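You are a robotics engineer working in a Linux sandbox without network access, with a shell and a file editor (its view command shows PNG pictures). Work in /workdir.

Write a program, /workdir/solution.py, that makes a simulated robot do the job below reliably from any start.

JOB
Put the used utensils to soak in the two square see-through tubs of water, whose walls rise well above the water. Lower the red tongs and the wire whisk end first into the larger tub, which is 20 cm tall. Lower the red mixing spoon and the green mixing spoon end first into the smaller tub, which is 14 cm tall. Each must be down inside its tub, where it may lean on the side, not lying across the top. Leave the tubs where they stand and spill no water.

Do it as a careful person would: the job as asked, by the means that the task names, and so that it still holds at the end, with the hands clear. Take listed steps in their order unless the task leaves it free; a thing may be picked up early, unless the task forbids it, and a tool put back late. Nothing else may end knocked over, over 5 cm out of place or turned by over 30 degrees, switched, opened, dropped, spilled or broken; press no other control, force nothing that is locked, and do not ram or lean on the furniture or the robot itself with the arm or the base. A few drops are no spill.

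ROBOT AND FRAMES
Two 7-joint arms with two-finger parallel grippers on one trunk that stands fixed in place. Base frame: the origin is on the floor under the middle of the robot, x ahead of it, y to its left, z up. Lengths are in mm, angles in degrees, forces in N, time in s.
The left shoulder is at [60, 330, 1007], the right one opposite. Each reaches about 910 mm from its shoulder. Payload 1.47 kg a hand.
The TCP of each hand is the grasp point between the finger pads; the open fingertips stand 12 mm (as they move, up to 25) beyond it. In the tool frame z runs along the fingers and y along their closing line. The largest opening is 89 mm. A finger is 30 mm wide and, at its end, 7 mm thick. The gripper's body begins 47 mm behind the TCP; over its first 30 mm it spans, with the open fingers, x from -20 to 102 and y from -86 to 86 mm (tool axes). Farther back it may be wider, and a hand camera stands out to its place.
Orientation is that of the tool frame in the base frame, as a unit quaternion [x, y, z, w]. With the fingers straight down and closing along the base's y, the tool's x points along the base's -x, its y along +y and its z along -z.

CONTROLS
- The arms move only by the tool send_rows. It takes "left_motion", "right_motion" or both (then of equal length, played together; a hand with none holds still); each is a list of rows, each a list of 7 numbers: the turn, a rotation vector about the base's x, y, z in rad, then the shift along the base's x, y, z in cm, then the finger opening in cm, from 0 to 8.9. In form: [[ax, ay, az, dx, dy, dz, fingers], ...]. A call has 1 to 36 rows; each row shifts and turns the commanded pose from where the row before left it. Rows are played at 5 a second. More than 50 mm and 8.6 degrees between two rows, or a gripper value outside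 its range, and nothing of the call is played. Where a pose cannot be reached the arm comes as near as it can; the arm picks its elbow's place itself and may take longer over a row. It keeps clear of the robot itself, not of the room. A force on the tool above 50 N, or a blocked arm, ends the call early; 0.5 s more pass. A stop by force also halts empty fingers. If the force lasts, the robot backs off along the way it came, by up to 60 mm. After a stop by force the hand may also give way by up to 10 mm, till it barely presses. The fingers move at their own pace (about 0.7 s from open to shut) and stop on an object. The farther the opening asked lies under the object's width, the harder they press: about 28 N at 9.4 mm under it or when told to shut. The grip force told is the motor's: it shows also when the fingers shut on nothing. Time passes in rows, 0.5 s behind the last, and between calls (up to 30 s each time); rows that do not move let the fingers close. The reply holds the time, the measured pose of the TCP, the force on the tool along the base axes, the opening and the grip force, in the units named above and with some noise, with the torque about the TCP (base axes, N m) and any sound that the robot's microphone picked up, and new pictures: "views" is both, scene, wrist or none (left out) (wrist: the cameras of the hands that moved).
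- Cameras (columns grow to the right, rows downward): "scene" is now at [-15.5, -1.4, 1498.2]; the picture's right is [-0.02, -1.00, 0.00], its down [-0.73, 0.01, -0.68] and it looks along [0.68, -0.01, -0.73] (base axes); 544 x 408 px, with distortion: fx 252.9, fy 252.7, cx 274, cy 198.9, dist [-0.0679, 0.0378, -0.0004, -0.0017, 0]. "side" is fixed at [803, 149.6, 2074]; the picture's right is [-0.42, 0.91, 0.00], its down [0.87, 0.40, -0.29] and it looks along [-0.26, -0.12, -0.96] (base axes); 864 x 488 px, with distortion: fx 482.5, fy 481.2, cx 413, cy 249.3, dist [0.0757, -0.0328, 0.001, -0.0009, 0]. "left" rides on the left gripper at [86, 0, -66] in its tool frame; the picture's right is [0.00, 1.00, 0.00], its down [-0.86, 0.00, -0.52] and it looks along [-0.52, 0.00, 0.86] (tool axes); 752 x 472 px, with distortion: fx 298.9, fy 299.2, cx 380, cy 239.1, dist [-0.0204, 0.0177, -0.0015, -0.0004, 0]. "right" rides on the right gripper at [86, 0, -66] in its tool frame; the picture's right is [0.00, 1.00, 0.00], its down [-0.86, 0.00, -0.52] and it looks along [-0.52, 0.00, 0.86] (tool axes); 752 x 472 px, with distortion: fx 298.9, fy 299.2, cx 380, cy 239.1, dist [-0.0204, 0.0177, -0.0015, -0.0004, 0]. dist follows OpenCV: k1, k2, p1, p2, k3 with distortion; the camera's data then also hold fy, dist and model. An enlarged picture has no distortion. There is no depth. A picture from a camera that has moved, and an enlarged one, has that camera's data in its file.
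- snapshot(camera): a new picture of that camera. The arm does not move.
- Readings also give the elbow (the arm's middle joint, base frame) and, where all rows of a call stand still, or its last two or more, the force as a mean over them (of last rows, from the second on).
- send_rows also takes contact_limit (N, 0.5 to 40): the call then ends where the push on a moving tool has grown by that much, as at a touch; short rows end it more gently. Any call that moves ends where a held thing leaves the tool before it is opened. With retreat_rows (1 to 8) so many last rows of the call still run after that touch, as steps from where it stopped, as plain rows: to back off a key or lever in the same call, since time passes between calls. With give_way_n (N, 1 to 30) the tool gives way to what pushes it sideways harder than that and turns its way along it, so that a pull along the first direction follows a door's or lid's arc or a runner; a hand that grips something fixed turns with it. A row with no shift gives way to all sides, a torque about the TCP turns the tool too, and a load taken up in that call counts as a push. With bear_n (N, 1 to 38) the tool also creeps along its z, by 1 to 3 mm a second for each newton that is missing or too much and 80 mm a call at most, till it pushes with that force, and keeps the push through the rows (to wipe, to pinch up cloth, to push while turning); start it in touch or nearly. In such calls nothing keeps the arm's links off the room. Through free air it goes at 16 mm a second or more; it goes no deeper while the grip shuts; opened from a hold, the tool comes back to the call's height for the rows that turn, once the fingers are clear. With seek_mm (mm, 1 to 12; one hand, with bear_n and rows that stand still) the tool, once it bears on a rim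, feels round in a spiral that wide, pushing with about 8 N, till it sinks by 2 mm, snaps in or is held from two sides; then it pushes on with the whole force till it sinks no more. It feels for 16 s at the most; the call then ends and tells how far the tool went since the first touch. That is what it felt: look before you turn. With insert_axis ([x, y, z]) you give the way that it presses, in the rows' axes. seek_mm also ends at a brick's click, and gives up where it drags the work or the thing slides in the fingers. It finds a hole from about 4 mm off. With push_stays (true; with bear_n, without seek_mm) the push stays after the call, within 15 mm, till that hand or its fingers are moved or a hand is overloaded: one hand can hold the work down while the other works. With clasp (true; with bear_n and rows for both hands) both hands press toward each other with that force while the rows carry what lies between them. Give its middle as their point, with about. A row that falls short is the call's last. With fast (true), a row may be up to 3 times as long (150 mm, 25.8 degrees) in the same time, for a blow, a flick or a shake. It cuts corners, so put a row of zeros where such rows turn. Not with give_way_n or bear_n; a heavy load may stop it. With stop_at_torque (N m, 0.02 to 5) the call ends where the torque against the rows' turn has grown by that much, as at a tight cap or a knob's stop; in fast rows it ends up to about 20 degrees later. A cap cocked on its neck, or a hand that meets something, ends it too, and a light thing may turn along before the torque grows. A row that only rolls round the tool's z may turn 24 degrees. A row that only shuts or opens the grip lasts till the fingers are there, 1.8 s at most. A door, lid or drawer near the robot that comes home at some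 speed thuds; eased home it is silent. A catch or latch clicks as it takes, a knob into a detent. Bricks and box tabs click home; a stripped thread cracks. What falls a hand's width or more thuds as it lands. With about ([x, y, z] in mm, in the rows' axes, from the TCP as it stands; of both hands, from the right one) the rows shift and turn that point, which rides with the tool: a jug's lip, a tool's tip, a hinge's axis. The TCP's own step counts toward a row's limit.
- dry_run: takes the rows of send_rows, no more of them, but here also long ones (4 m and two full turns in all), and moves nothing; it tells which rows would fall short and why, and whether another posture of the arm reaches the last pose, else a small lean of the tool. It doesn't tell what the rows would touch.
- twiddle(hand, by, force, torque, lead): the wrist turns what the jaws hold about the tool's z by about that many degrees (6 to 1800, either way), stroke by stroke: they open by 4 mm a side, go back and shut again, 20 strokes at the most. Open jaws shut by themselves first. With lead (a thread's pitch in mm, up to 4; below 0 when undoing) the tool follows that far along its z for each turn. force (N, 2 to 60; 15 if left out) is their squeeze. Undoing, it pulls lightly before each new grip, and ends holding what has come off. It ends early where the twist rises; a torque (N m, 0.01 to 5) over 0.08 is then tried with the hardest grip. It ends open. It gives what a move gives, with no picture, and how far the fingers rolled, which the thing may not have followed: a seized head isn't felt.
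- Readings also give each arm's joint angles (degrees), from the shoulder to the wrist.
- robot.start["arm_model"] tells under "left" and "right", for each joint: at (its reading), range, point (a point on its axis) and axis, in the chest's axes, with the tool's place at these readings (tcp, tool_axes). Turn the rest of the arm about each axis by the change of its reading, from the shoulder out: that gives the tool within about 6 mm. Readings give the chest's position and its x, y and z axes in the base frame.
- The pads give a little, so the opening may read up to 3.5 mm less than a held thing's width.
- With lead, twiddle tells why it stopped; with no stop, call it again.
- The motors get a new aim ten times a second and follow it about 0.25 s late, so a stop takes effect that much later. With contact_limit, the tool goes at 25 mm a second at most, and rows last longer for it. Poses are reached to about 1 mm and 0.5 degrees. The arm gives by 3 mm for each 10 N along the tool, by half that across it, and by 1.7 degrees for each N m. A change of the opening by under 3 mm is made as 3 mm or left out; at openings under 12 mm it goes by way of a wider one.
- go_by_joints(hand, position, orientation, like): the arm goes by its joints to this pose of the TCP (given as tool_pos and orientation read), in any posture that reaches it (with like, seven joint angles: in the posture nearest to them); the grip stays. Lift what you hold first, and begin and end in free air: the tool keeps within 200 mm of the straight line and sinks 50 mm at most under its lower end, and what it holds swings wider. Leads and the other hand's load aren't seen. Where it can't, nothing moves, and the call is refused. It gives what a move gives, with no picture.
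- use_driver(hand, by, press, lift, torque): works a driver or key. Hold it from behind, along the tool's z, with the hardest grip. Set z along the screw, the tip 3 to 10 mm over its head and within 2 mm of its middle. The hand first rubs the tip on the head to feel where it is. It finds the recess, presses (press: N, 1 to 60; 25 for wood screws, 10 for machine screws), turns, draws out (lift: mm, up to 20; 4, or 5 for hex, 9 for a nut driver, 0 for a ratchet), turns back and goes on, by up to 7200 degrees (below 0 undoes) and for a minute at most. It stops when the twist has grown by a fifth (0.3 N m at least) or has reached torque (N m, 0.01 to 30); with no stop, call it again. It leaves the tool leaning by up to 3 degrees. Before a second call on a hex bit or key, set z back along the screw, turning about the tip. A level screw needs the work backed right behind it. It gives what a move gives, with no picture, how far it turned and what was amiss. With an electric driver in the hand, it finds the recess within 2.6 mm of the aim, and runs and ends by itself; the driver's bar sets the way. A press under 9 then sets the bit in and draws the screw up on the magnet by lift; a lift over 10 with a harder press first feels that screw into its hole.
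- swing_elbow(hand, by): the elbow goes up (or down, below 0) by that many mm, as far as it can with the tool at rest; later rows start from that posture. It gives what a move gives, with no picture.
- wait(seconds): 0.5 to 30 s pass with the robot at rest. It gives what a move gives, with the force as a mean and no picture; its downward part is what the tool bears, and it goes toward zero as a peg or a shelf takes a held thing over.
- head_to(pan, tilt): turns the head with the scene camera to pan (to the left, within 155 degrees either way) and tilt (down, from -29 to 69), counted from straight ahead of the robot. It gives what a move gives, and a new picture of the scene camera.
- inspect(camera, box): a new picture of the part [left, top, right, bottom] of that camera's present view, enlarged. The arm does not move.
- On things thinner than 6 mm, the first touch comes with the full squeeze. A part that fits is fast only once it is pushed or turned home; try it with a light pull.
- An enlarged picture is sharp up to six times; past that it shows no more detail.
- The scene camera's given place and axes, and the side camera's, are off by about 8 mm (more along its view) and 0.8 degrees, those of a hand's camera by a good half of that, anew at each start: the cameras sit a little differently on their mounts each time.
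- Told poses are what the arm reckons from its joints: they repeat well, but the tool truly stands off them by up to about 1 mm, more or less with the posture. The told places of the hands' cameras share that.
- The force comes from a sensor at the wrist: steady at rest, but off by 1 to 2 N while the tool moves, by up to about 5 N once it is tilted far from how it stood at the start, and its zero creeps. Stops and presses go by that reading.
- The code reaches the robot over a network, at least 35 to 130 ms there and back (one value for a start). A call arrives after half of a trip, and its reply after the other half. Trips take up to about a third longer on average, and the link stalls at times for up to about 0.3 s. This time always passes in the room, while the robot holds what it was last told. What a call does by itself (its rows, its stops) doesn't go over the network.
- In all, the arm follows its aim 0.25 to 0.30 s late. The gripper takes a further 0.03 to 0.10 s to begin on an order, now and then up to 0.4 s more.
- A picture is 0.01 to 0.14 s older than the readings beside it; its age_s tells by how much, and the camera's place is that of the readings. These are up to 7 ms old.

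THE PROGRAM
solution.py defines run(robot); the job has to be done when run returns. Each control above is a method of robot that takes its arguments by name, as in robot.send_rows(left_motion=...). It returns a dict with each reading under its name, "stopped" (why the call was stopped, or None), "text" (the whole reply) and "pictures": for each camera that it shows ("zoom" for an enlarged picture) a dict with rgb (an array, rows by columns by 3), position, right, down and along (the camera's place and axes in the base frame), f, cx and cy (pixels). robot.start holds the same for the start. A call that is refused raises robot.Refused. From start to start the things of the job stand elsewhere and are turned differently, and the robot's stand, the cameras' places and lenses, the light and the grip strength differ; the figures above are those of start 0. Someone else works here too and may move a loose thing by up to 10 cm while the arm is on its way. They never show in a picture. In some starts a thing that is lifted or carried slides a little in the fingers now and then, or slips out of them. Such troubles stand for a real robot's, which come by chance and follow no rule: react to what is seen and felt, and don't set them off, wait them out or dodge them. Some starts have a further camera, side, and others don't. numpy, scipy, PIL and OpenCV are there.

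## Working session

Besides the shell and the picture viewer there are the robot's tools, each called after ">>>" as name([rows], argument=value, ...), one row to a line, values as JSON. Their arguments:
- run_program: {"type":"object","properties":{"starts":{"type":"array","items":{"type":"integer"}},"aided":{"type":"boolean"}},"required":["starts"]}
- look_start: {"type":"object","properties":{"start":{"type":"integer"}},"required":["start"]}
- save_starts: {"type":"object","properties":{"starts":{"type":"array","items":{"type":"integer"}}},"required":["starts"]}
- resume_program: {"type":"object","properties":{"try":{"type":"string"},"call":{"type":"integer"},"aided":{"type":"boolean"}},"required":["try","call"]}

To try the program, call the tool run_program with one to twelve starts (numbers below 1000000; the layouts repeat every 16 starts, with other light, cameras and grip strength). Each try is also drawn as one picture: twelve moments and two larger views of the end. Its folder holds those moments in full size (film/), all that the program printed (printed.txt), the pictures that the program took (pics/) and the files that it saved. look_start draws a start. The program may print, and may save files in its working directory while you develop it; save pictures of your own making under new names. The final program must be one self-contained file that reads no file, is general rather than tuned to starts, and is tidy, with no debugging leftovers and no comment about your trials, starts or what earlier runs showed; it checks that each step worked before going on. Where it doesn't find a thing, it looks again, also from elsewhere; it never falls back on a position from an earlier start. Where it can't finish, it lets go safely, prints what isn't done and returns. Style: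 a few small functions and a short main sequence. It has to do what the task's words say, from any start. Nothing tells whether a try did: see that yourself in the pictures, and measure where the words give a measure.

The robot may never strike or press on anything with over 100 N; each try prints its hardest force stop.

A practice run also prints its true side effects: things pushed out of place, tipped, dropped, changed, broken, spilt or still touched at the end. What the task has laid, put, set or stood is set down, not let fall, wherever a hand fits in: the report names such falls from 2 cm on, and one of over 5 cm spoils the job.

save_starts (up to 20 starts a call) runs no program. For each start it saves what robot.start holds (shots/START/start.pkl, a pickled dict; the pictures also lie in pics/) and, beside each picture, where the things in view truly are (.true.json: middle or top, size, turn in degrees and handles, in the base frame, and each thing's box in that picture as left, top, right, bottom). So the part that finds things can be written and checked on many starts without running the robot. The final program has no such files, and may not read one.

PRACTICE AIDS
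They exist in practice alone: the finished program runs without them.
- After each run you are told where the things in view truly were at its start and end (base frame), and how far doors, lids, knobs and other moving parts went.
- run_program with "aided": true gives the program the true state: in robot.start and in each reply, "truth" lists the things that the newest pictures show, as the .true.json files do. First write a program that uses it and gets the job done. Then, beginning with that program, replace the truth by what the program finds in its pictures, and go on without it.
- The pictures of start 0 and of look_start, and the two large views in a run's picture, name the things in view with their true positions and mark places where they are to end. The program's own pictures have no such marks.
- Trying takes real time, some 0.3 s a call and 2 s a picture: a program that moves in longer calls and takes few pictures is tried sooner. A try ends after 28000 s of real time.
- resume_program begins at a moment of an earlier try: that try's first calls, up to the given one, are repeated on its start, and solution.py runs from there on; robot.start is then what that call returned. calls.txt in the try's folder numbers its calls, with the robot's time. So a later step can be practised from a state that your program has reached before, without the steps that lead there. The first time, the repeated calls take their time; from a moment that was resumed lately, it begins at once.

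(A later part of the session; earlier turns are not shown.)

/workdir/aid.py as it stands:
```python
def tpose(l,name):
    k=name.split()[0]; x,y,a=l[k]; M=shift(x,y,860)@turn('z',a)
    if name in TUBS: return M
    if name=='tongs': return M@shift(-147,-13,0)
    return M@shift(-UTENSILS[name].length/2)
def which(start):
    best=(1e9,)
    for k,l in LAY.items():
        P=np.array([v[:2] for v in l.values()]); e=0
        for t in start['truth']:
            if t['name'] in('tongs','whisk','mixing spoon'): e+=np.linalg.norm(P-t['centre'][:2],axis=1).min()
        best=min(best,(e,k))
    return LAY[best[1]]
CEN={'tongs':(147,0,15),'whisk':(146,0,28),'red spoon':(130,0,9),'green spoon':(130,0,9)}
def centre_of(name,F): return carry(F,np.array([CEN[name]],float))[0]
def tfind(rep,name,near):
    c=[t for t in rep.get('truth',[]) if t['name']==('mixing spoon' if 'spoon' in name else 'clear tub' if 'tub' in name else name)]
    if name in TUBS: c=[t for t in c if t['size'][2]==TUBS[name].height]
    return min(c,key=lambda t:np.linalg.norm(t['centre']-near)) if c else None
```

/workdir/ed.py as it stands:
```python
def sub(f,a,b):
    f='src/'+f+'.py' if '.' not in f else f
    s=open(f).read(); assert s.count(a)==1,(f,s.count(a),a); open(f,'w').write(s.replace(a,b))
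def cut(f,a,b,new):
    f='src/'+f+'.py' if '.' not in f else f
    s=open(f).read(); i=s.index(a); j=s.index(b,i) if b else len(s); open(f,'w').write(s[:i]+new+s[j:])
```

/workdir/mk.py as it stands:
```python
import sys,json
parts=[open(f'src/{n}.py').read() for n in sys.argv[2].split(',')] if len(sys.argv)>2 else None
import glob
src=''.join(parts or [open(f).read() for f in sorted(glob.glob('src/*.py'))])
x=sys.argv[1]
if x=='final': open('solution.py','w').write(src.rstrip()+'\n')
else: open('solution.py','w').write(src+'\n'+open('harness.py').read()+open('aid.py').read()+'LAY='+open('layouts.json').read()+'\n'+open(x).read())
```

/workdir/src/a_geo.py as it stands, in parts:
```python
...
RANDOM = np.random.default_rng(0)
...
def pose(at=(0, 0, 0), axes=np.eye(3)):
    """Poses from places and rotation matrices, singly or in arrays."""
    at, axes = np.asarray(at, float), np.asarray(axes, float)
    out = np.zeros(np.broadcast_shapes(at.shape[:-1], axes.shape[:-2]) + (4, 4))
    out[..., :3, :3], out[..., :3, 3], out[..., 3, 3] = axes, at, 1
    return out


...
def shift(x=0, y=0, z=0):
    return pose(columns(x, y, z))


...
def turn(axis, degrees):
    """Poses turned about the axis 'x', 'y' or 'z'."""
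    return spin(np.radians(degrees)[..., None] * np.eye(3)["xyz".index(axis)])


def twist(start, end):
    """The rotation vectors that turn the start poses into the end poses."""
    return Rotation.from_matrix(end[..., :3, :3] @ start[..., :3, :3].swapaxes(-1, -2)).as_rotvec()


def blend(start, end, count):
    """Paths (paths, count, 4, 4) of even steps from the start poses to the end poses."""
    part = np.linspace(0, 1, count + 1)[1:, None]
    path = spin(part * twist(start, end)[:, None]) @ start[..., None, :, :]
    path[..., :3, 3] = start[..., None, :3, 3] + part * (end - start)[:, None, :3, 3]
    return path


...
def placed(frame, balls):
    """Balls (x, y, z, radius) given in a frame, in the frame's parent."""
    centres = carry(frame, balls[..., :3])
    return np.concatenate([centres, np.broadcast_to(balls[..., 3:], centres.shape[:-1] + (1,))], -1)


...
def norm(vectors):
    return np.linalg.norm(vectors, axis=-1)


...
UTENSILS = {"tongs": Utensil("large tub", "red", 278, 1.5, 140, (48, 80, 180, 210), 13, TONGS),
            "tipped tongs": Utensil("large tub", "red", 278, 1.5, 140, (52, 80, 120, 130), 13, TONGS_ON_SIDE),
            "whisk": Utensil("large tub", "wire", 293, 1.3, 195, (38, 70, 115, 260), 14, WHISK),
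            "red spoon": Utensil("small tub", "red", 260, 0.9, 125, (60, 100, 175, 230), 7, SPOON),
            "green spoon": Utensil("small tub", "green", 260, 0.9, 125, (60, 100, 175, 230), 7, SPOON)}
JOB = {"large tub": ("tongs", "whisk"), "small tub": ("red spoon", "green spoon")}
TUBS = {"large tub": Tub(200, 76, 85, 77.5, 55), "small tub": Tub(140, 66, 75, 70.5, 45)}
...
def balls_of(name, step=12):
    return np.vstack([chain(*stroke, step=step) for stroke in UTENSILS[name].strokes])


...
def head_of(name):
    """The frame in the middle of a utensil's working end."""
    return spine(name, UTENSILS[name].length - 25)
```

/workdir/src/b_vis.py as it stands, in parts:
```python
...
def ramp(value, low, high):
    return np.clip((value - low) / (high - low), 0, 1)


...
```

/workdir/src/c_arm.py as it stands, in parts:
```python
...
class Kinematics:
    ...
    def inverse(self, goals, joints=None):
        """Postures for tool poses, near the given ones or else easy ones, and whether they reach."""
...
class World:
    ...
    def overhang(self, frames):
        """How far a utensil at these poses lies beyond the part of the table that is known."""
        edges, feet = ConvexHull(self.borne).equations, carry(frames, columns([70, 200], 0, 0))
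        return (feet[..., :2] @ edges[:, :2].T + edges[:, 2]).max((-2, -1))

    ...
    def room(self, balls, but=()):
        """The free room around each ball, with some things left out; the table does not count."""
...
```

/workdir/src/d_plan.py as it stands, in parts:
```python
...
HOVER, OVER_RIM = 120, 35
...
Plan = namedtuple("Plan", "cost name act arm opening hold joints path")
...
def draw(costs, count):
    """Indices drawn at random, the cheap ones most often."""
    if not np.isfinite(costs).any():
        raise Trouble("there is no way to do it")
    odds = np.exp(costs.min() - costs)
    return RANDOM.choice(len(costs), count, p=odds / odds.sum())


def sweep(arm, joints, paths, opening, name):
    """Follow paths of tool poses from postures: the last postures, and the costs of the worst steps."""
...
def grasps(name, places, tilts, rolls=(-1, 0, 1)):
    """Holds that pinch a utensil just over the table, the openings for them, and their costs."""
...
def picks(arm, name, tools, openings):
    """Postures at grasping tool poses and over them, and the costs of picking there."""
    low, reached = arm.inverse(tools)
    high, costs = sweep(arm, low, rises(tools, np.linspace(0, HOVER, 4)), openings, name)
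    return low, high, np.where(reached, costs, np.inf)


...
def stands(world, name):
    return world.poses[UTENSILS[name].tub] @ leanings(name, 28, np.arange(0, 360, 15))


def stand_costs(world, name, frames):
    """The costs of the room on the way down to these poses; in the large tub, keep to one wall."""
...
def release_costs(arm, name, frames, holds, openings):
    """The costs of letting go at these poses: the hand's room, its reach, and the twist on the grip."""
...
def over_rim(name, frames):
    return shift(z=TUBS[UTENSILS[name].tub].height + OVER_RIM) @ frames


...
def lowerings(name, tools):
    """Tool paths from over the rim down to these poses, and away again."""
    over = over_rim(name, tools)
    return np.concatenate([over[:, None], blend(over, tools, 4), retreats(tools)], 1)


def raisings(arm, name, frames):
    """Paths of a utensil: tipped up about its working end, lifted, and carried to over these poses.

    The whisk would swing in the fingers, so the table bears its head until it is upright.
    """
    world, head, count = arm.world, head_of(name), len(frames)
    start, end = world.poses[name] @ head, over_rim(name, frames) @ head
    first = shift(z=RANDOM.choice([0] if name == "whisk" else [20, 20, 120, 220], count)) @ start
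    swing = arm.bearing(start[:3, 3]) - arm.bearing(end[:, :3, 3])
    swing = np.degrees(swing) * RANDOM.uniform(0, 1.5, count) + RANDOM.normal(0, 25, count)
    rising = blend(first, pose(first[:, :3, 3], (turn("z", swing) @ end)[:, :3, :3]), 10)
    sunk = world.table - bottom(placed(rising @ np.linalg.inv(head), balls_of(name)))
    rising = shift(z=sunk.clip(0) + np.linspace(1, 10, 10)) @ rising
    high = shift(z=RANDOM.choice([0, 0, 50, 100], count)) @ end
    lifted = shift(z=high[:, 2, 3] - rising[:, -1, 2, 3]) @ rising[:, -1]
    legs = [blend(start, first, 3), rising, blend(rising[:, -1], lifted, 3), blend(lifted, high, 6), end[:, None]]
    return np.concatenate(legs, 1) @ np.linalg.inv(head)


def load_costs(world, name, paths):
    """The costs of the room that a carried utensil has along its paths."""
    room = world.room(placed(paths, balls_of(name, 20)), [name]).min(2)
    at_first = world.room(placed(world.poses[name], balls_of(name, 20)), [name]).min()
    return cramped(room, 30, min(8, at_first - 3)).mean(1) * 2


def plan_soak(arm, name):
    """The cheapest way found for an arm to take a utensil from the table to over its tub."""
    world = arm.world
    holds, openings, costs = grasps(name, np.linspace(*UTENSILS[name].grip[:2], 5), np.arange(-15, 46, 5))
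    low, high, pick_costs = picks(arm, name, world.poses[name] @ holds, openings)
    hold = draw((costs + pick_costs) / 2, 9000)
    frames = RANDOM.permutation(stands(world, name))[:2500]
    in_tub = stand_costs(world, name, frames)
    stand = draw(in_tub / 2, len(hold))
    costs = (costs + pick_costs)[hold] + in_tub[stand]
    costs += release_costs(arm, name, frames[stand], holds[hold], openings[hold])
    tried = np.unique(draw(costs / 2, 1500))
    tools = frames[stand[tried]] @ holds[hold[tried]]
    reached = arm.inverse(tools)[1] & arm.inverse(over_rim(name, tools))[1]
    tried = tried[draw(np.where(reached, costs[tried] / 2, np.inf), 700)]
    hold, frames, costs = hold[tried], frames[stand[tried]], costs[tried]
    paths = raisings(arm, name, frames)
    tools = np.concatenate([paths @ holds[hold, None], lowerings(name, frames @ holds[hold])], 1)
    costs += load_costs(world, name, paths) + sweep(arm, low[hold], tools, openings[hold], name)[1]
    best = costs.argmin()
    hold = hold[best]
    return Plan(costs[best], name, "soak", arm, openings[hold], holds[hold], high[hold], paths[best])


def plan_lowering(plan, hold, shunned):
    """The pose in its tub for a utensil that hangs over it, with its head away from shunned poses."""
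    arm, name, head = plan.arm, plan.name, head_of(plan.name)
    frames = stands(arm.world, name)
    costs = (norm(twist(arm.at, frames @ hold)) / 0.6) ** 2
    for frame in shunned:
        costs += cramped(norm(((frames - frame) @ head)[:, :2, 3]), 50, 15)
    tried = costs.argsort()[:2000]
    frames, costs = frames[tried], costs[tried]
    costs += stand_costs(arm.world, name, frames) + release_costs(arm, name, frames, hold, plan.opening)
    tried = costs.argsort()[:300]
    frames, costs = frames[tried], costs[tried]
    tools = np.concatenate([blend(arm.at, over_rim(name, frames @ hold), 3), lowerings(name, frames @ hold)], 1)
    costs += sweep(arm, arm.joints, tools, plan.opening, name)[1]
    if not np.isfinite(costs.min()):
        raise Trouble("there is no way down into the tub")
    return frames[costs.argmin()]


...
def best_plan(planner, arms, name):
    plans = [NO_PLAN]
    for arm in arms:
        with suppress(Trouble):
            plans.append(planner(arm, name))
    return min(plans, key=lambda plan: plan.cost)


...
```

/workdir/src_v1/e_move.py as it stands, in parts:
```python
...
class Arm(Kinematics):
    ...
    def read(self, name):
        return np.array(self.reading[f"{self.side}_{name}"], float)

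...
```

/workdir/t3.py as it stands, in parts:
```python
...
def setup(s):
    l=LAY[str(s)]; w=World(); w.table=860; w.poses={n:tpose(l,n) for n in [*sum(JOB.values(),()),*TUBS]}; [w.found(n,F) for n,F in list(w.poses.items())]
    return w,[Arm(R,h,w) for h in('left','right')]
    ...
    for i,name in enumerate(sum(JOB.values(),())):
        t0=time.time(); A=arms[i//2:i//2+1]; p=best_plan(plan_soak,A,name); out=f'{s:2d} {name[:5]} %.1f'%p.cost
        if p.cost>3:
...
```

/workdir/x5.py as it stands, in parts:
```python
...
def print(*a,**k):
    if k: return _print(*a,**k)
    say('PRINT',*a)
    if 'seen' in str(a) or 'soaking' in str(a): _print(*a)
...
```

```bash
cd /workdir && cp -r src src_v5 && cat > t60.py <<'EOF'
from t3 import *
def expo(w,name,path):
    path=np.array([w.poses[name],*path]); heads=(path@head_of(name))[:,:3,3]; tub=UTENSILS[name].tub
    rows=np.maximum(norm(np.diff(heads,axis=0)),280*norm(twist(path[:-1],path[1:])))/20
    h=heads[1:,2]-860; up=-path[1:,2,0]; d=norm(heads[1:,:2]-w.poses[tub][:2,3])
    bad=(h>90)&(up>.7)&(d>45); flat=(up<=.7)&(d<100)
    return 'rows %2.0f high-upright %2.0f flat-over %2.0f maxh %3.0f ymin %4.0f'%(rows.sum(),rows@bad,rows@flat,h.max(),heads[1:][bad][:,1].min() if bad.any() else 0),rows@bad
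tot={}
for s in map(int,sys.argv[1:]):
    w,arms=setup(s)
    for i,name in enumerate(sum(JOB.values(),())):
        A=arms[i//2:i//2+1]; p=best_plan(plan_soak,A,name)
        if not np.isfinite(p.cost): print(s,name,'NONE'); w.poses.pop(name); continue
        t,b=expo(w,name,p.path); tot.setdefault(name,[]).append((b,min(p.cost,8)))
        print('%2d %-11s %.1f'%(s,name,p.cost),t,flush=True)
        w.poses[name]=shift(z=-TUBS[UTENSILS[name].tub].height-OVER_RIM)@p.path[-1]
np.set_printoptions(precision=1); print({k:np.mean(v,0) for k,v in tot.items()})
EOF
export OMP_NUM_THREADS=1; (python3 t60.py 0 1 2 3 4 5 6 7 > o1.txt & python3 t60.py 8 9 10 11 12 13 14 15 > o2.txt; wait); grep -hE 'green|\{' o1.txt o2.txt
```

```text
 0 green spoon 2.1 rows 64 high-upright 33 flat-over  0 maxh 204 ymin -413
 1 green spoon 0.8 rows 59 high-upright 29 flat-over  0 maxh 241 ymin -429
 2 green spoon 1.9 rows 69 high-upright 32 flat-over  0 maxh 304 ymin -340
 3 green spoon 1.0 rows 59 high-upright 27 flat-over  0 maxh 204 ymin -478
 4 green spoon 0.8 rows 60 high-upright 29 flat-over  0 maxh 254 ymin -336
 5 green spoon 2.2 rows 51 high-upright 14 flat-over  0 maxh 204 ymin -216
 6 green spoon 0.3 rows 49 high-upright 30 flat-over  0 maxh 204 ymin -412
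 7 green spoon 1.7 rows 66 high-upright 25 flat-over  0 maxh 254 ymin -361
{'tongs': array([21.9,  3. ]), 'whisk': array([28.1,  3.8]), 'red spoon': array([20.4,  0.9]), 'green spoon': array([27.1,  1.4])}
 8 green spoon 0.7 rows 51 high-upright 23 flat-over  0 maxh 254 ymin -351
 9 green spoon 1.5 rows 65 high-upright 19 flat-over  0 maxh 204 ymin -421
10 green spoon 2.0 rows 73 high-upright 28 flat-over  0 maxh 254 ymin -479
11 green spoon 0.4 rows 53 high-upright 25 flat-over  0 maxh 241 ymin -325
12 green spoon 1.2 rows 50 high-upright 16 flat-over  0 maxh 204 ymin -343
13 green spoon NONE
14 green spoon 0.9 rows 39 high-upright 22 flat-over  0 maxh 204 ymin -257
15 green spoon 1.1 rows 67 high-upright 29 flat-over  0 maxh 241 ymin -339
{'tongs': array([26.9,  2.3]), 'red spoon': array([19.8,  0.9]), 'green spoon': array([23.1,  1.1]), 'whisk': array([29.3,  2.1])}
```

```bash
cd /workdir && python3 - <<'EOF'
from ed import *
sub('d_plan','''    """Paths of a utensil: tipped up about its working end, lifted, and carried to over these poses.

    The whisk would swing in the fingers, so the table bears its head until it is upright.
    """
    world, head, count = arm.world, head_of(name), len(frames)
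    start, end = world.poses[name] @ head, over_rim(name, frames) @ head
    first = shift(z=RANDOM.choice([0] if name == "whisk" else [20, 20, 120, 220], count)) @ start
''','''    """Paths of a utensil: tipped up about its working end on its way, lifted, and carried to over these poses.

    The whisk would swing in the fingers, so the table bears its head until it is upright.
    """
    world, head, count = arm.world, head_of(name), len(frames)
    start, end = world.poses[name] @ head, over_rim(name, frames) @ head
    first = shift(z=RANDOM.choice([0] if name == "whisk" else [20, 20, 120, 220], count)) @ start
    nearer = (name != "whisk") * RANDOM.uniform(-0.2, 1, (count, 1)).clip(0) * (end - first)[:, :3, 3] * (1, 1, 0)
''')
sub('d_plan','pose(first[:, :3, 3], (turn("z", swing) @ end)[:, :3, :3])','pose(first[:, :3, 3] + nearer, (turn("z", swing) @ end)[:, :3, :3])')
sub('d_plan','''def plan_soak(arm, name):''','''def fall_costs(world, name, paths):
    """The costs of the way that a utensil goes high and upright; if it fell like that, it would bounce far."""
    heads, upright = paths @ head_of(name), paths[:, 1:, 2, 0] ** 2
    runs = norm(np.diff(heads[..., :3, 3], axis=1))
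    near_edge = ramp(world.overhang(paths[:, 1:]), -400, 0)
    return (runs * (heads[:, 1:, 2, 3] - world.table) * upright * near_edge).sum(1) / 40000


def plan_soak(arm, name):''')
sub('d_plan','''    costs += load_costs(world, name, paths) + sweep(arm, low[hold], tools, openings[hold], name)[1]
    best = costs.argmin()
    hold = hold[best]''','''    costs += load_costs(world, name, paths) + sweep(arm, low[hold], tools, openings[hold], name)[1]
    best = (costs + fall_costs(world, name, paths)).argmin()
    hold = hold[best]''')
EOF
export OMP_NUM_THREADS=1; (python3 t60.py 0 1 2 3 4 5 6 7 > o3.txt & python3 t60.py 8 9 10 11 12 13 14 15 > o4.txt; wait); grep -hE 'green|\{' o3.txt o4.txt
```

```text
 0 green spoon 2.3 rows 61 high-upright 32 flat-over  0 maxh 204 ymin -331
 1 green spoon 1.4 rows 54 high-upright  8 flat-over  0 maxh 241 ymin -180
 2 green spoon 1.7 rows 50 high-upright 18 flat-over  0 maxh 254 ymin -137
 3 green spoon 2.1 rows 40 high-upright 16 flat-over  0 maxh 204 ymin -346
 4 green spoon 0.5 rows 43 high-upright 18 flat-over  0 maxh 204 ymin -268
 5 green spoon 2.4 rows 41 high-upright 23 flat-over  0 maxh 204 ymin -209
 6 green spoon 0.7 rows 34 high-upright 14 flat-over  0 maxh 203 ymin -321
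 7 green spoon 2.1 rows 57 high-upright 19 flat-over  0 maxh 254 ymin -236
{'tongs': array([18.4,  2.9]), 'whisk': array([26.9,  2.9]), 'red spoon': array([12.6,  1. ]), 'green spoon': array([18.6,  1.6])}
 8 green spoon 1.9 rows 40 high-upright 21 flat-over  0 maxh 204 ymin -271
 9 green spoon 0.7 rows 60 high-upright 28 flat-over  0 maxh 204 ymin -366
10 green spoon 2.8 rows 52 high-upright 20 flat-over  0 maxh 241 ymin -326
11 green spoon 1.7 rows 42 high-upright 19 flat-over  0 maxh 241 ymin -258
12 green spoon 1.1 rows 49 high-upright 21 flat-over  0 maxh 204 ymin -286
13 green spoon NONE
14 green spoon 1.4 rows 38 high-upright 16 flat-over  0 maxh 203 ymin -190
15 green spoon 2.0 rows 73 high-upright 37 flat-over  0 maxh 304 ymin -306
{'tongs': array([18.5,  2.6]), 'red spoon': array([13.9,  1. ]), 'green spoon': array([23.1,  1.6]), 'whisk': array([29.1,  2.5])}
```

```bash
cd /workdir && python3 - <<'EOF'
from ed import *
cut('d_plan','def fall_costs','def plan_lowering','''def fall_costs(world, paths):
    """The costs of carrying a head high and upright near the table's edge; dropped there, it may bounce off."""
    turns = norm(np.diff(paths[..., :3, :3], axis=1)).max(-1)
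    runs = np.maximum(norm(np.diff(paths[..., :3, 3], axis=1)), 280 * turns)
    risks = (paths[..., 2, 3] - world.table) * paths[..., 2, 0] ** 2 * ramp(world.overhang(paths), -400, 0)
    return (runs * risks[:, 1:]).sum(1) / 50000


def plan_soak(arm, name):
    """The cheapest way found for an arm to take a utensil from the table to over its tub."""
    world = arm.world
    holds, openings, costs = grasps(name, np.linspace(*UTENSILS[name].grip[:2], 5), np.arange(-15, 46, 5))
    low, high, pick_costs = picks(arm, name, world.poses[name] @ holds, openings)
    hold = draw((costs + pick_costs) / 2, 9000)
    frames = RANDOM.permutation(stands(world, name))[:2500]
    in_tub = stand_costs(world, name, frames)
    stand = draw(in_tub / 2, len(hold))
    costs = (costs + pick_costs)[hold] + in_tub[stand]
    costs += release_costs(arm, name, frames[stand], holds[hold], openings[hold])
    tried = np.unique(draw(costs / 2, 1500))
    tools = frames[stand[tried]] @ holds[hold[tried]]
    reached = arm.inverse(tools)[1] & arm.inverse(over_rim(name, tools))[1]
    tried = tried[draw(np.where(reached, costs[tried] / 2, np.inf), 3000)]
    paths = raisings(arm, name, frames[stand[tried]])
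    way_costs = load_costs(world, name, paths) + fall_costs(world, paths @ head_of(name))
    ways = np.unique(draw(way_costs * 2, 1200))
    tried, paths, hold = tried[ways], paths[ways], hold[tried[ways]]
    tools = np.concatenate([paths @ holds[hold, None], lowerings(name, frames[stand[tried]] @ holds[hold])], 1)
    costs = costs[tried] + way_costs[ways] + sweep(arm, low[hold], tools, openings[hold], name)[1]
    best = costs.argmin()
    hold = hold[best]
    return Plan(costs[best], name, "soak", arm, openings[hold], holds[hold], high[hold], paths[best])


''')
sub('t60.py',"t,b=expo(w,name,p.path);","t,b=expo(w,name,p.path); fc=fall_costs(w,p.path[None]@head_of(name))[0]; p=p._replace(cost=p.cost-fc); t+=' fall %.1f %.0fs'%(fc,time.time()-t0);")
sub('t60.py',"A=arms[i//2:i//2+1];","t0=time.time(); A=arms[i//2:i//2+1];")
EOF
export OMP_NUM_THREADS=1; (python3 t60.py 0 1 2 3 4 5 6 7 > o3.txt & python3 t60.py 8 9 10 11 12 13 14 15 > o4.txt; wait); cat o3.txt o4.txt
```

```text
 0 tongs       0.8 rows 42 high-upright 15 flat-over  0 maxh 264 ymin   90 fall 1.4 4s
 0 whisk       4.9 rows 48 high-upright 24 flat-over  0 maxh 264 ymin   97 fall 1.9 2s
 0 red spoon   0.5 rows 48 high-upright 13 flat-over  0 maxh 203 ymin -271 fall 1.1 3s
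 0 green spoon 2.5 rows 55 high-upright  0 flat-over  4 maxh 241 ymin    0 fall 0.9 2s
 1 tongs       3.3 rows 33 high-upright  8 flat-over  0 maxh 266 ymin  112 fall 0.9 4s
 1 whisk       3.1 rows 56 high-upright 29 flat-over  0 maxh 264 ymin  157 fall 2.7 3s
 1 red spoon   2.1 rows 54 high-upright 19 flat-over  0 maxh 241 ymin -180 fall 1.7 2s
 1 green spoon 1.1 rows 39 high-upright 20 flat-over  0 maxh 204 ymin -304 fall 1.0 2s
 2 tongs       3.0 rows 44 high-upright 15 flat-over  0 maxh 270 ymin  205 fall 1.5 3s
2 whisk NONE
 2 red spoon   0.2 rows 35 high-upright 14 flat-over  0 maxh 203 ymin  -96 fall 0.9 3s
 2 green spoon 2.0 rows 42 high-upright  8 flat-over  0 maxh 241 ymin  -94 fall 1.2 2s
 3 tongs       2.7 rows 46 high-upright  8 flat-over  0 maxh 264 ymin   70 fall 1.4 3s
 3 whisk       1.7 rows 60 high-upright 23 flat-over  0 maxh 264 ymin  126 fall 1.9 3s
 3 red spoon   0.6 rows 46 high-upright 12 flat-over  0 maxh 204 ymin -265 fall 0.9 3s
 3 green spoon 2.9 rows 51 high-upright 17 flat-over  0 maxh 303 ymin -294 fall 2.4 2s
4 tongs NONE
 4 whisk       1.9 rows 80 high-upright 33 flat-over  0 maxh 264 ymin  177 fall 3.3 2s
 4 red spoon   0.2 rows 34 high-upright  8 flat-over  0 maxh 241 ymin -198 fall 0.9 3s
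 4 green spoon 0.7 rows 53 high-upright 12 flat-over  0 maxh 204 ymin -231 fall 1.0 3s
 5 tongs       5.7 rows 37 high-upright 18 flat-over  0 maxh 267 ymin  169 fall 1.5 3s
 5 whisk       3.5 rows 62 high-upright 19 flat-over  0 maxh 264 ymin  193 fall 1.8 3s
 5 red spoon   1.4 rows 45 high-upright  6 flat-over  6 maxh 241 ymin -167 fall 1.1 2s
 5 green spoon 2.0 rows 41 high-upright 13 flat-over  0 maxh 204 ymin -193 fall 0.9 2s
 6 tongs       1.7 rows 37 high-upright 13 flat-over  0 maxh 264 ymin   89 fall 1.4 3s
 6 whisk       3.2 rows 58 high-upright 29 flat-over  0 maxh 264 ymin  153 fall 2.8 3s
 6 red spoon   1.4 rows 51 high-upright 12 flat-over  0 maxh 204 ymin -276 fall 0.8 2s
 6 green spoon 2.8 rows 50 high-upright 24 flat-over  0 maxh 304 ymin -352 fall 2.4 2s
 7 tongs       4.2 rows 39 high-upright 17 flat-over  0 maxh 264 ymin  139 fall 1.5 3s
 7 whisk       3.0 rows 75 high-upright 32 flat-over  0 maxh 264 ymin  149 fall 3.3 2s
 7 red spoon   1.1 rows 45 high-upright 17 flat-over  0 maxh 203 ymin -268 fall 0.8 2s
 7 green spoon 3.8 rows 56 high-upright 24 flat-over  0 maxh 241 ymin -223 fall 1.7 2s
{'tongs': array([13.5,  3.1]), 'whisk': array([26.8,  3. ]), 'red spoon': array([12.6,  0.9]), 'green spoon': array([14.7,  2.2])}
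 8 tongs       2.6 rows 58 high-upright 26 flat-over  0 maxh 268 ymin  184 fall 1.8 3s
8 whisk NONE
 8 red spoon   0.6 rows 45 high-upright 20 flat-over  0 maxh 203 ymin -188 fall 1.3 2s
 8 green spoon 2.1 rows 39 high-upright 12 flat-over  0 maxh 204 ymin -177 fall 1.2 2s
 9 tongs       2.4 rows 41 high-upright  5 flat-over  5 maxh 271 ymin  118 fall 1.2 3s
 9 whisk       2.1 rows 63 high-upright 24 flat-over  0 maxh 264 ymin  140 fall 2.4 2s
 9 red spoon   1.2 rows 38 high-upright 11 flat-over  0 maxh 203 ymin -158 fall 0.8 2s
 9 green spoon 1.4 rows 62 high-upright 13 flat-over  0 maxh 204 ymin -313 fall 1.3 2s
10 tongs NONE
10 whisk       2.1 rows 73 high-upright 35 flat-over  0 maxh 264 ymin  189 fall 3.6 2s
10 red spoon   2.0 rows 37 high-upright  2 flat-over  2 maxh 241 ymin -245 fall 0.9 2s
10 green spoon 1.7 rows 39 high-upright 15 flat-over  0 maxh 241 ymin -337 fall 1.1 2s
11 tongs NONE
11 whisk       1.6 rows 63 high-upright 31 flat-over  0 maxh 264 ymin  213 fall 3.2 3s
11 red spoon   1.0 rows 40 high-upright 13 flat-over  2 maxh 241 ymin -188 fall 1.1 2s
11 green spoon 1.0 rows 38 high-upright  9 flat-over  0 maxh 241 ymin -212 fall 1.1 2s
12 tongs       3.0 rows 59 high-upright 21 flat-over  0 maxh 269 ymin  151 fall 1.8 3s
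12 whisk NONE
12 red spoon   0.6 rows 37 high-upright 12 flat-over  0 maxh 204 ymin -184 fall 0.8 3s
12 green spoon 0.7 rows 56 high-upright 13 flat-over  0 maxh 204 ymin -256 fall 1.2 2s
13 tongs       2.8 rows 31 high-upright  4 flat-over  0 maxh 266 ymin  194 fall 0.8 3s
13 whisk       2.8 rows 64 high-upright 27 flat-over  0 maxh 264 ymin  224 fall 2.7 3s
13 red spoon   0.2 rows 40 high-upright  7 flat-over  7 maxh 241 ymin  -28 fall 0.9 2s
13 green spoon NONE
14 tongs       3.2 rows 55 high-upright  4 flat-over  8 maxh 264 ymin  223 fall 1.9 3s
14 whisk       1.8 rows 53 high-upright 24 flat-over  0 maxh 264 ymin  231 fall 2.3 3s
14 red spoon   1.1 rows 43 high-upright  9 flat-over  3 maxh 253 ymin -111 fall 1.0 2s
14 green spoon 2.2 rows 47 high-upright 14 flat-over  0 maxh 204 ymin -195 fall 1.0 2s
15 tongs       2.0 rows 56 high-upright 20 flat-over  0 maxh 270 ymin  152 fall 1.9 4s
15 whisk       1.9 rows 76 high-upright 37 flat-over  0 maxh 264 ymin  169 fall 3.9 3s
15 red spoon   0.4 rows 46 high-upright 14 flat-over  0 maxh 203 ymin -240 fall 1.1 2s
15 green spoon 1.5 rows 47 high-upright 12 flat-over  0 maxh 203 ymin -207 fall 0.8 2s
{'tongs': array([13.1,  2.7]), 'red spoon': array([11.1,  0.9]), 'green spoon': array([12.7,  1.5]), 'whisk': array([29.7,  2. ])}
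```

```bash
cd /workdir && python3 - <<'EOF'
from ed import *
sub('d_plan','''    """Paths of a utensil: tipped up about its working end on its way, lifted, and carried to over these poses.

    The whisk would swing in the fingers, so the table bears its head until it is upright.
''','''    """Paths of a utensil: tipped up about its working end, lifted, and carried to over these poses.

    The whisk would swing in the fingers, so the table bears its head until it is upright.
    The light spoons hardly swing, and may go part of the way while they are tipped.
''')
sub('d_plan','''    nearer = (name != "whisk") * RANDOM.uniform(-0.2, 1, (count, 1)).clip(0) * (end - first)[:, :3, 3] * (1, 1, 0)
''','''    nearer = ("spoon" in name) * RANDOM.uniform(-0.2, 1, (count, 1)).clip(0) * (end - first)[:, :3, 3] * (1, 1, 0)
''')
cut('d_plan','''    way_costs = load_costs''','def plan_lowering','''    loads, falls = load_costs(world, name, paths), fall_costs(world, paths @ head_of(name))
    ways = np.unique(draw(4 * loads + 1.5 * falls, 1200))
    tried, paths, hold = tried[ways], paths[ways], hold[tried[ways]]
    tools = np.concatenate([paths @ holds[hold, None], lowerings(name, frames[stand[tried]] @ holds[hold])], 1)
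    costs = costs[tried] + loads[ways] + sweep(arm, low[hold], tools, openings[hold], name)[1]
    best = (costs + 3 * loads[ways] + falls[ways]).argmin()
    hold = hold[best]
    return Plan(costs[best], name, "soak", arm, openings[hold], holds[hold], high[hold], paths[best])


''')
sub('t60.py',"p=p._replace(cost=p.cost-fc);","fine=blend(p.path[:-1],p.path[1:],4).reshape(-1,4,4); t+=' tubroom %.0f'%w.room(placed(fine,balls_of(name)),UTENSILS).min();")
EOF
export OMP_NUM_THREADS=1; (python3 t60.py 0 1 2 3 4 5 6 7 > o3.txt & python3 t60.py 8 9 10 11 12 13 14 15 > o4.txt; wait); cat o3.txt o4.txt | grep -E 'spoon|NONE'; grep -h NONE o1.txt o2.txt; grep -h '{' o1.txt o2.txt
```

```text
 0 red spoon   0.5 rows 48 high-upright 13 flat-over  0 maxh 203 ymin -280 tubroom 37 fall 1.1 2s
 0 green spoon 2.5 rows 55 high-upright  0 flat-over  4 maxh 241 ymin    0 tubroom 51 fall 0.9 2s
 1 red spoon   2.1 rows 54 high-upright 19 flat-over  0 maxh 241 ymin -180 tubroom 36 fall 1.7 2s
 1 green spoon 0.9 rows 53 high-upright 15 flat-over  0 maxh 204 ymin -263 tubroom 27 fall 1.1 2s
2 whisk NONE
 2 red spoon   0.4 rows 32 high-upright 14 flat-over  0 maxh 203 ymin  -74 tubroom 31 fall 0.7 3s
 2 green spoon 2.1 rows 53 high-upright 12 flat-over  0 maxh 204 ymin -104 tubroom 35 fall 1.1 3s
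3 tongs NONE
 3 red spoon   0.8 rows 48 high-upright 13 flat-over  0 maxh 203 ymin -281 tubroom 37 fall 1.0 2s
 3 green spoon 2.2 rows 51 high-upright 22 flat-over  0 maxh 304 ymin -324 tubroom 50 fall 2.2 2s
4 tongs NONE
 4 red spoon   0.4 rows 35 high-upright 12 flat-over  0 maxh 204 ymin -191 tubroom 23 fall 0.8 3s
 4 green spoon 1.0 rows 56 high-upright 20 flat-over  0 maxh 203 ymin -274 tubroom 37 fall 1.0 3s
 5 red spoon   1.6 rows 35 high-upright  4 flat-over  6 maxh 241 ymin -157 tubroom 40 fall 0.7 2s
 5 green spoon 2.7 rows 39 high-upright 13 flat-over  0 maxh 204 ymin -191 tubroom 19 fall 0.8 2s
 6 red spoon   0.9 rows 46 high-upright 13 flat-over  0 maxh 203 ymin -280 tubroom 29 fall 1.0 2s
 6 green spoon 0.7 rows 39 high-upright 15 flat-over  0 maxh 204 ymin -321 tubroom 37 fall 1.0 2s
 7 red spoon   1.2 rows 39 high-upright 12 flat-over  0 maxh 241 ymin -186 tubroom 42 fall 0.7 2s
 7 green spoon 0.8 rows 55 high-upright 13 flat-over  0 maxh 204 ymin -202 tubroom 37 fall 0.9 2s
{'tongs': array([20.6,  3.1]), 'whisk': array([26.7,  2.9]), 'red spoon': array([12.6,  1. ]), 'green spoon': array([13.7,  1.6])}
8 whisk NONE
 8 red spoon   0.6 rows 45 high-upright 20 flat-over  0 maxh 203 ymin -188 tubroom 37 fall 1.3 2s
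 8 green spoon 2.1 rows 39 high-upright 12 flat-over  0 maxh 204 ymin -182 tubroom 26 fall 1.3 2s
 9 red spoon   1.1 rows 38 high-upright 13 flat-over  0 maxh 204 ymin -153 tubroom 37 fall 1.0 2s
 9 green spoon 1.1 rows 48 high-upright 21 flat-over  0 maxh 204 ymin -331 tubroom 33 fall 1.2 2s
10 tongs NONE
10 red spoon   2.0 rows 42 high-upright 12 flat-over  0 maxh 204 ymin -294 tubroom 37 fall 1.1 2s
10 green spoon 1.3 rows 48 high-upright 21 flat-over  0 maxh 204 ymin -386 tubroom 37 fall 1.4 2s
11 tongs NONE
11 red spoon   1.0 rows 40 high-upright 13 flat-over  2 maxh 241 ymin -188 tubroom 25 fall 1.1 2s
11 green spoon 1.0 rows 38 high-upright  9 flat-over  0 maxh 241 ymin -212 tubroom 48 fall 1.1 2s
12 red spoon   0.6 rows 37 high-upright 12 flat-over  0 maxh 204 ymin -182 tubroom 17 fall 0.7 2s
12 green spoon 0.7 rows 56 high-upright 13 flat-over  0 maxh 204 ymin -258 tubroom 24 fall 1.2 2s
13 red spoon   0.2 rows 40 high-upright  7 flat-over  7 maxh 241 ymin  -28 tubroom 25 fall 0.9 2s
13 green spoon NONE
14 red spoon   1.1 rows 43 high-upright  9 flat-over  3 maxh 253 ymin -111 tubroom 56 fall 1.0 2s
14 green spoon 2.2 rows 47 high-upright 14 flat-over  0 maxh 204 ymin -195 tubroom 26 fall 1.0 2s
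15 red spoon   0.4 rows 46 high-upright 14 flat-over  0 maxh 203 ymin -240 tubroom 37 fall 1.1 2s
15 green spoon 1.5 rows 51 high-upright 12 flat-over  0 maxh 203 ymin -222 tubroom 37 fall 0.9 2s
{'tongs': array([24. ,  2.4]), 'red spoon': array([12.5,  0.9]), 'green spoon': array([14.6,  1.4]), 'whisk': array([29.8,  2.8])}
3 tongs NONE
4 tongs NONE
8 whisk NONE
10 tongs NONE
11 tongs NONE
13 green spoon NONE
{'tongs': array([21.9,  3. ]), 'whisk': array([28.1,  3.8]), 'red spoon': array([20.4,  0.9]), 'green spoon': array([27.1,  1.4])}
{'tongs': array([26.9,  2.3]), 'red spoon': array([19.8,  0.9]), 'green spoon': array([23.1,  1.1]), 'whisk': array([29.3,  2.1])}
```

```bash
cd /workdir && cat t20.py; export OMP_NUM_THREADS=1; (timeout 560 python3 t20.py "range(0,14)" > o5.txt & timeout 560 python3 t20.py "range(14,28)" > o6.txt; wait); cat o5.txt o6.txt
```

```text
from t3 import *
def intub(w,name):
    F=w.poses[UTENSILS[name].tub]@leanings(name,10,[0,90]); c=w.room(placed(F,balls_of(name)),[name]+list(TUBS)).min(1)
    w.poses[name]=F[G.choice(np.flatnonzero(c>=min(0,c.max())))]
def case(k):
    global G
    G=np.random.default_rng(k); s=k%16; w,arms=setup(s); i=G.integers(4); names=list(sum(JOB.values(),())); name=names[i]
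    w.clutter=np.vstack([chain((990,y,870,70),(990,y+1,880,70)) for y in range(100,900,170)])
    for n in names[:i]: intub(w,n)
    while 1:
        a=(w.poses[name]@head_of(name))[:3,3]; b=w.poses[UTENSILS[name].tub][:3,3]; p=a+(b-a)*G.uniform(0,.8)+G.normal(0,30,3); p[2]=860
        F=pose(p)@turn('z',G.uniform(0,360))@shift(-UTENSILS[name].length*G.uniform(.6,1)); B=placed(F,balls_of(name))
        c=carry(F,np.array([[UTENSILS[name].balance-30,0,0],[UTENSILS[name].balance+30,0,0]]))
        if w.room(B,[name]).min()>0 and c[:,0].min()>430 and c[:,1].min()>-500 and all(norm(B[:,:2]-w.poses[t][:2,3]).min()>70 for t in TUBS): break
    w.found(name,F); return w,arms,name
if __name__=='__main__':
  for k in eval(sys.argv[1]):
    w,arms,name=case(k); F=w.poses[name]; t0=time.time()
    try: p=choose_plan(arms,[name],3); o='%s %.1f m%d'%(p.act,p.cost,w.margin); c=p.cost
    except Trouble: o='NONE'; c=99
    print(k,name[:5],o,*((middle_of(name,F)[:2],'yaw %.0f'%np.degrees(np.arctan2(F[1,0],F[0,0])),'room %.0f/%.0f'%tuple(w.room(placed(F,balls_of(name))[sl],[name]).min() for sl in (slice(0,10),slice(None)))) if c>5 else ()),flush=True)
0 green soak 3.0 m4
1 whisk slide 2.5 m4
2 green soak 1.9 m4
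3 green slide 1.5 m4
4 red s soak 0.5 m4
5 red s soak 0.7 m4
6 whisk slide 2.3 m4
7 green soak 1.4 m4
8 red s soak 3.0 m4
9 whisk soak 2.0 m4
10 green slide 0.8 m4
11 tongs slide 1.0 m4
12 red s soak 0.4 m4
13 green slide 1.2 m4
14 tongs slide 15.3 m4 [774. 268.] yaw 152 room 38/38
15 green slide 16.3 m4 [ 905. -223.] yaw -160 room 86/65
16 red s soak 1.5 m4
17 red s soak 1.9 m4
18 green slide 0.9 m4
19 red s soak 1.7 m4
20 green soak 0.8 m4
21 whisk slide 2.3 m4
22 green soak 0.4 m4
23 tongs slide 2.0 m4
24 whisk slide 3.1 m4
25 red s slide 1.7 m4
26 green soak 2.2 m4
27 tongs soak 1.1 m4
```

```bash
cd /workdir && awk 'length>120{print FILENAME": "FNR": "length}' src/*.py; python3 mk.py x5.py && python3 -c "import ast;ast.parse(open('solution.py').read())"
```

```text
(no output)
```

>>> run_program(starts=[164,165,166,167,168,169,170,171,173,174,175,176], aided=true)

```text
start 164: the program ran to its end; ended at 440 s after 210 calls; force stops 0; side effects: none; picture: runs/026_start164/film.png
truly, at the start (base frame, mm): tongs middle [610.0, 260.0, 875.0], turned 13.0 degrees; whisk middle [693.0, 517.0, 888.0], turned 13.0 degrees; mixing spoon middle [466.0, -191.0, 869.0], turned -111.0 degrees; mixing spoon middle [707.0, -387.0, 869.0], turned 29.0 degrees; clear tub middle [546.0, 90.0, 960.0], turned -104.0 degrees
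truly, at the end (base frame, mm): tongs middle [505.0, 147.0, 998.0], turned -90.0 degrees; whisk middle [524.0, 65.0, 983.0], turned 28.0 degrees; mixing spoon middle [676.0, -95.0, 958.0], turned -95.0 degrees; mixing spoon middle [653.0, -149.0, 957.0], turned 83.0 degrees
All four utensils are soaking.

start 165: the program ran to its end; ended at 681 s after 341 calls; force stops 0; side effects: none; picture: runs/026_start165/film.png
truly, at the start (base frame, mm): tongs middle [671.0, 261.0, 875.0], turned 177.0 degrees; whisk middle [607.0, 464.0, 888.0], turned -81.0 degrees; mixing spoon middle [508.0, -246.0, 868.0], turned 0.0 degrees; mixing spoon middle [728.0, -321.0, 869.0], turned 92.0 degrees; clear tub middle [582.0, -102.0, 930.0], turned 110.0 degrees; clear tub middle [654.0, 131.0, 960.0], turned 179.0 degrees
truly, at the end (base frame, mm): tongs middle [581.0, 511.0, 995.0], turned -18.0 degrees; whisk middle [621.0, 113.0, 991.0], turned 41.0 degrees; mixing spoon middle [597.0, -114.0, 953.0], turned 150.0 degrees; mixing spoon middle [613.0, -105.0, 955.0], turned 154.0 degrees
no tongs to be seen on the table
Not seen in their tubs: tongs

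start 166: the program ran to its end; ended at 474 s after 215 calls; force stops 0; side effects: none; picture: runs/026_start166/film.png
truly, at the start (base frame, mm): tongs middle [493.0, 119.0, 875.0], turned 80.0 degrees; whisk middle [806.0, 364.0, 888.0], turned 88.0 degrees; mixing spoon middle [560.0, -290.0, 869.0], turned 0.0 degrees; mixing spoon middle [578.0, -434.0, 869.0], turned 168.0 degrees; clear tub middle [650.0, 56.0, 960.0], turned -79.0 degrees
truly, at the end (base frame, mm): tongs middle [599.0, 44.0, 999.0], turned 22.0 degrees; whisk middle [681.0, 111.0, 1000.0], turned -115.0 degrees; mixing spoon middle [773.0, -218.0, 957.0], turned 0.0 degrees; mixing spoon middle [834.0, -254.0, 957.0], turned 179.0 degrees
All four utensils are soaking.

start 167: the program ran to its end; ended at 462 s after 217 calls; force stops 0; side effects: none; picture: runs/026_start167/film.png
truly, at the start (base frame, mm): tongs middle [662.0, 232.0, 875.0], turned -176.0 degrees; whisk middle [715.0, 404.0, 888.0], turned 20.0 degrees; mixing spoon middle [561.0, -275.0, 869.0], turned 1.0 degrees; mixing spoon middle [782.0, -385.0, 869.0], turned 13.0 degrees; clear tub middle [496.0, 91.0, 960.0], turned 3.0 degrees; clear tub middle [611.0, -100.0, 930.0], turned 179.0 degrees
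truly, at the end (base frame, mm): tongs middle [550.0, 108.0, 1007.0], turned -109.0 degrees; whisk middle [467.0, 115.0, 1009.0], turned -83.0 degrees; mixing spoon middle [596.0, -115.0, 952.0], turned 47.0 degrees; mixing spoon middle [636.0, -102.0, 956.0], turned -153.0 degrees
All four utensils are soaking.

start 168: the program ran to its end; ended at 462 s after 215 calls; force stops 0; side effects: none; picture: runs/026_start168/film.png
truly, at the start (base frame, mm): tongs middle [663.0, 343.0, 875.0], turned -6.0 degrees; whisk middle [687.0, 481.0, 888.0], turned -161.0 degrees; mixing spoon middle [668.0, -215.0, 869.0], turned -4.0 degrees; mixing spoon middle [664.0, -320.0, 869.0], turned -163.0 degrees; clear tub middle [636.0, 149.0, 960.0], turned 94.0 degrees; clear tub middle [633.0, -49.0, 930.0], turned -80.0 degrees
truly, at the end (base frame, mm): tongs middle [586.0, 133.0, 999.0], turned 50.0 degrees; whisk middle [664.0, 175.0, 1009.0], turned -90.0 degrees; mixing spoon middle [627.0, -23.0, 958.0], turned -61.0 degrees; mixing spoon middle [596.0, -32.0, 960.0], turned -50.0 degrees
All four utensils are soaking.

start 169: the program ran to its end; ended at 509 s after 238 calls; force stops 0; side effects: none; picture: runs/026_start169/film.png
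truly, at the start (base frame, mm): tongs middle [595.0, 224.0, 875.0], turned 0.0 degrees; whisk middle [712.0, 333.0, 888.0], turned -10.0 degrees; mixing spoon middle [736.0, -248.0, 869.0], turned 91.0 degrees; mixing spoon middle [592.0, -453.0, 869.0], turned 18.0 degrees; clear tub middle [596.0, 83.0, 960.0], turned 163.0 degrees
truly, at the end (base frame, mm): tongs middle [650.0, 59.0, 1000.0], turned 119.0 degrees; whisk middle [547.0, 102.0, 1002.0], turned -9.0 degrees; mixing spoon middle [589.0, -130.0, 957.0], turned -159.0 degrees; mixing spoon middle [587.0, -195.0, 960.0], turned 146.0 degrees
All four utensils are soaking.

start 170: the program ran to its end; ended at 699 s after 354 calls; force stops 0; side effects: none; picture: runs/026_start170/film.png
truly, at the start (base frame, mm): tongs middle [652.0, 233.0, 875.0], turned 3.0 degrees; whisk middle [653.0, 533.0, 888.0], turned 36.0 degrees; mixing spoon middle [512.0, -344.0, 869.0], turned 174.0 degrees; mixing spoon middle [533.0, -474.0, 869.0], turned -3.0 degrees; clear tub middle [478.0, 78.0, 960.0], turned -82.0 degrees
truly, at the end (base frame, mm): tongs middle [538.0, 92.0, 1007.0], turned -110.0 degrees; whisk middle [431.0, 78.0, 1005.0], turned 9.0 degrees; mixing spoon middle [588.0, -217.0, 951.0], turned 118.0 degrees; mixing spoon middle [611.0, -217.0, 963.0], turned 111.0 degrees
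All four utensils are soaking.

start 171: the program ran to its end; ended at 496 s after 243 calls; force stops 0; side effects: none; picture: runs/026_start171/film.png
truly, at the start (base frame, mm): tongs middle [652.0, 264.0, 875.0], turned 5.0 degrees; whisk middle [592.0, 477.0, 888.0], turned 84.0 degrees; mixing spoon middle [514.0, -221.0, 869.0], turned -3.0 degrees; mixing spoon middle [455.0, -361.0, 869.0], turned 160.0 degrees; clear tub middle [511.0, 106.0, 960.0], turned 14.0 degrees
truly, at the end (base frame, mm): tongs middle [481.0, 47.0, 998.0], turned 96.0 degrees; whisk middle [473.0, 146.0, 995.0], turned -24.0 degrees; mixing spoon middle [613.0, -121.0, 956.0], turned 115.0 degrees; mixing spoon middle [587.0, -119.0, 957.0], turned 132.0 degrees
All four utensils are soaking.

start 173: the program ran to its end; ended at 606 s after 285 calls; force stops 0; side effects: none; picture: runs/026_start173/film.png
truly, at the start (base frame, mm): tongs middle [587.0, 309.0, 875.0], turned -172.0 degrees; whisk middle [550.0, 645.0, 888.0], turned -98.0 degrees; mixing spoon middle [532.0, -80.0, 869.0], turned 85.0 degrees; mixing spoon middle [762.0, -303.0, 869.0], turned 177.0 degrees
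truly, at the end (base frame, mm): tongs middle [766.0, 134.0, 1004.0], turned -132.0 degrees; whisk middle [711.0, 174.0, 1007.0], turned -163.0 degrees; mixing spoon middle [656.0, -58.0, 951.0], turned 54.0 degrees; mixing spoon middle [644.0, -27.0, 953.0], turned -46.0 degrees
All four utensils are soaking.

start 174: the program ran to its end; ended at 1213 s after 596 calls; force stops 0; side effects: none; picture: runs/026_start174/film.png
truly, at the start (base frame, mm): tongs middle [535.0, 355.0, 875.0], turned 5.0 degrees; whisk middle [555.0, 607.0, 888.0], turned -68.0 degrees; mixing spoon middle [560.0, -190.0, 869.0], turned 0.0 degrees; mixing spoon middle [674.0, -262.0, 869.0], turned 177.0 degrees
truly, at the end (base frame, mm): tongs middle [640.0, 128.0, 1000.0], turned 89.0 degrees; whisk middle [396.0, 738.0, 872.0], turned -21.0 degrees; mixing spoon middle [587.0, -56.0, 952.0], turned 47.0 degrees; mixing spoon middle [616.0, -10.0, 954.0], turned -137.0 degrees
Not seen in their tubs: whisk

start 175: the program ran to its end; ended at 500 s after 239 calls; force stops 0; side effects: none; picture: runs/026_start175/film.png
truly, at the start (base frame, mm): tongs middle [624.0, 263.0, 875.0], turned 12.0 degrees; whisk middle [549.0, 592.0, 888.0], turned 150.0 degrees; mixing spoon middle [624.0, -244.0, 869.0], turned 0.0 degrees; mixing spoon middle [639.0, -388.0, 869.0], turned 28.0 degrees; clear tub middle [630.0, 100.0, 960.0], turned -90.0 degrees
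truly, at the end (base frame, mm): tongs middle [677.0, 77.0, 997.0], turned 129.0 degrees; whisk middle [628.0, 146.0, 1009.0], turned -78.0 degrees; mixing spoon middle [776.0, -107.0, 959.0], turned 65.0 degrees; mixing spoon middle [845.0, -74.0, 959.0], turned -119.0 degrees
All four utensils are soaking.

start 176: the program ran to its end; ended at 573 s after 276 calls; force stops 0; side effects: none; picture: runs/026_start176/film.png
truly, at the start (base frame, mm): tongs middle [579.0, 345.0, 875.0], turned -99.0 degrees; whisk middle [818.0, 303.0, 888.0], turned -97.0 degrees; mixing spoon middle [614.0, -317.0, 869.0], turned 6.0 degrees; tub top [836.0, -152.0, 864.0], turned -167.0 degrees; mixing spoon middle [506.0, -435.0, 868.0], turned 12.0 degrees; clear tub middle [516.0, 52.0, 960.0], turned -9.0 degrees
truly, at the end (base frame, mm): tongs middle [570.0, 54.0, 999.0], turned 164.0 degrees; whisk middle [506.0, 93.0, 1002.0], turned -117.0 degrees; mixing spoon middle [817.0, -172.0, 958.0], turned 34.0 degrees; tub top [836.0, -152.0, 864.0], turned -167.0 degrees; mixing spoon middle [850.0, -118.0, 957.0], turned -146.0 degrees
All four utensils are soaking.
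```

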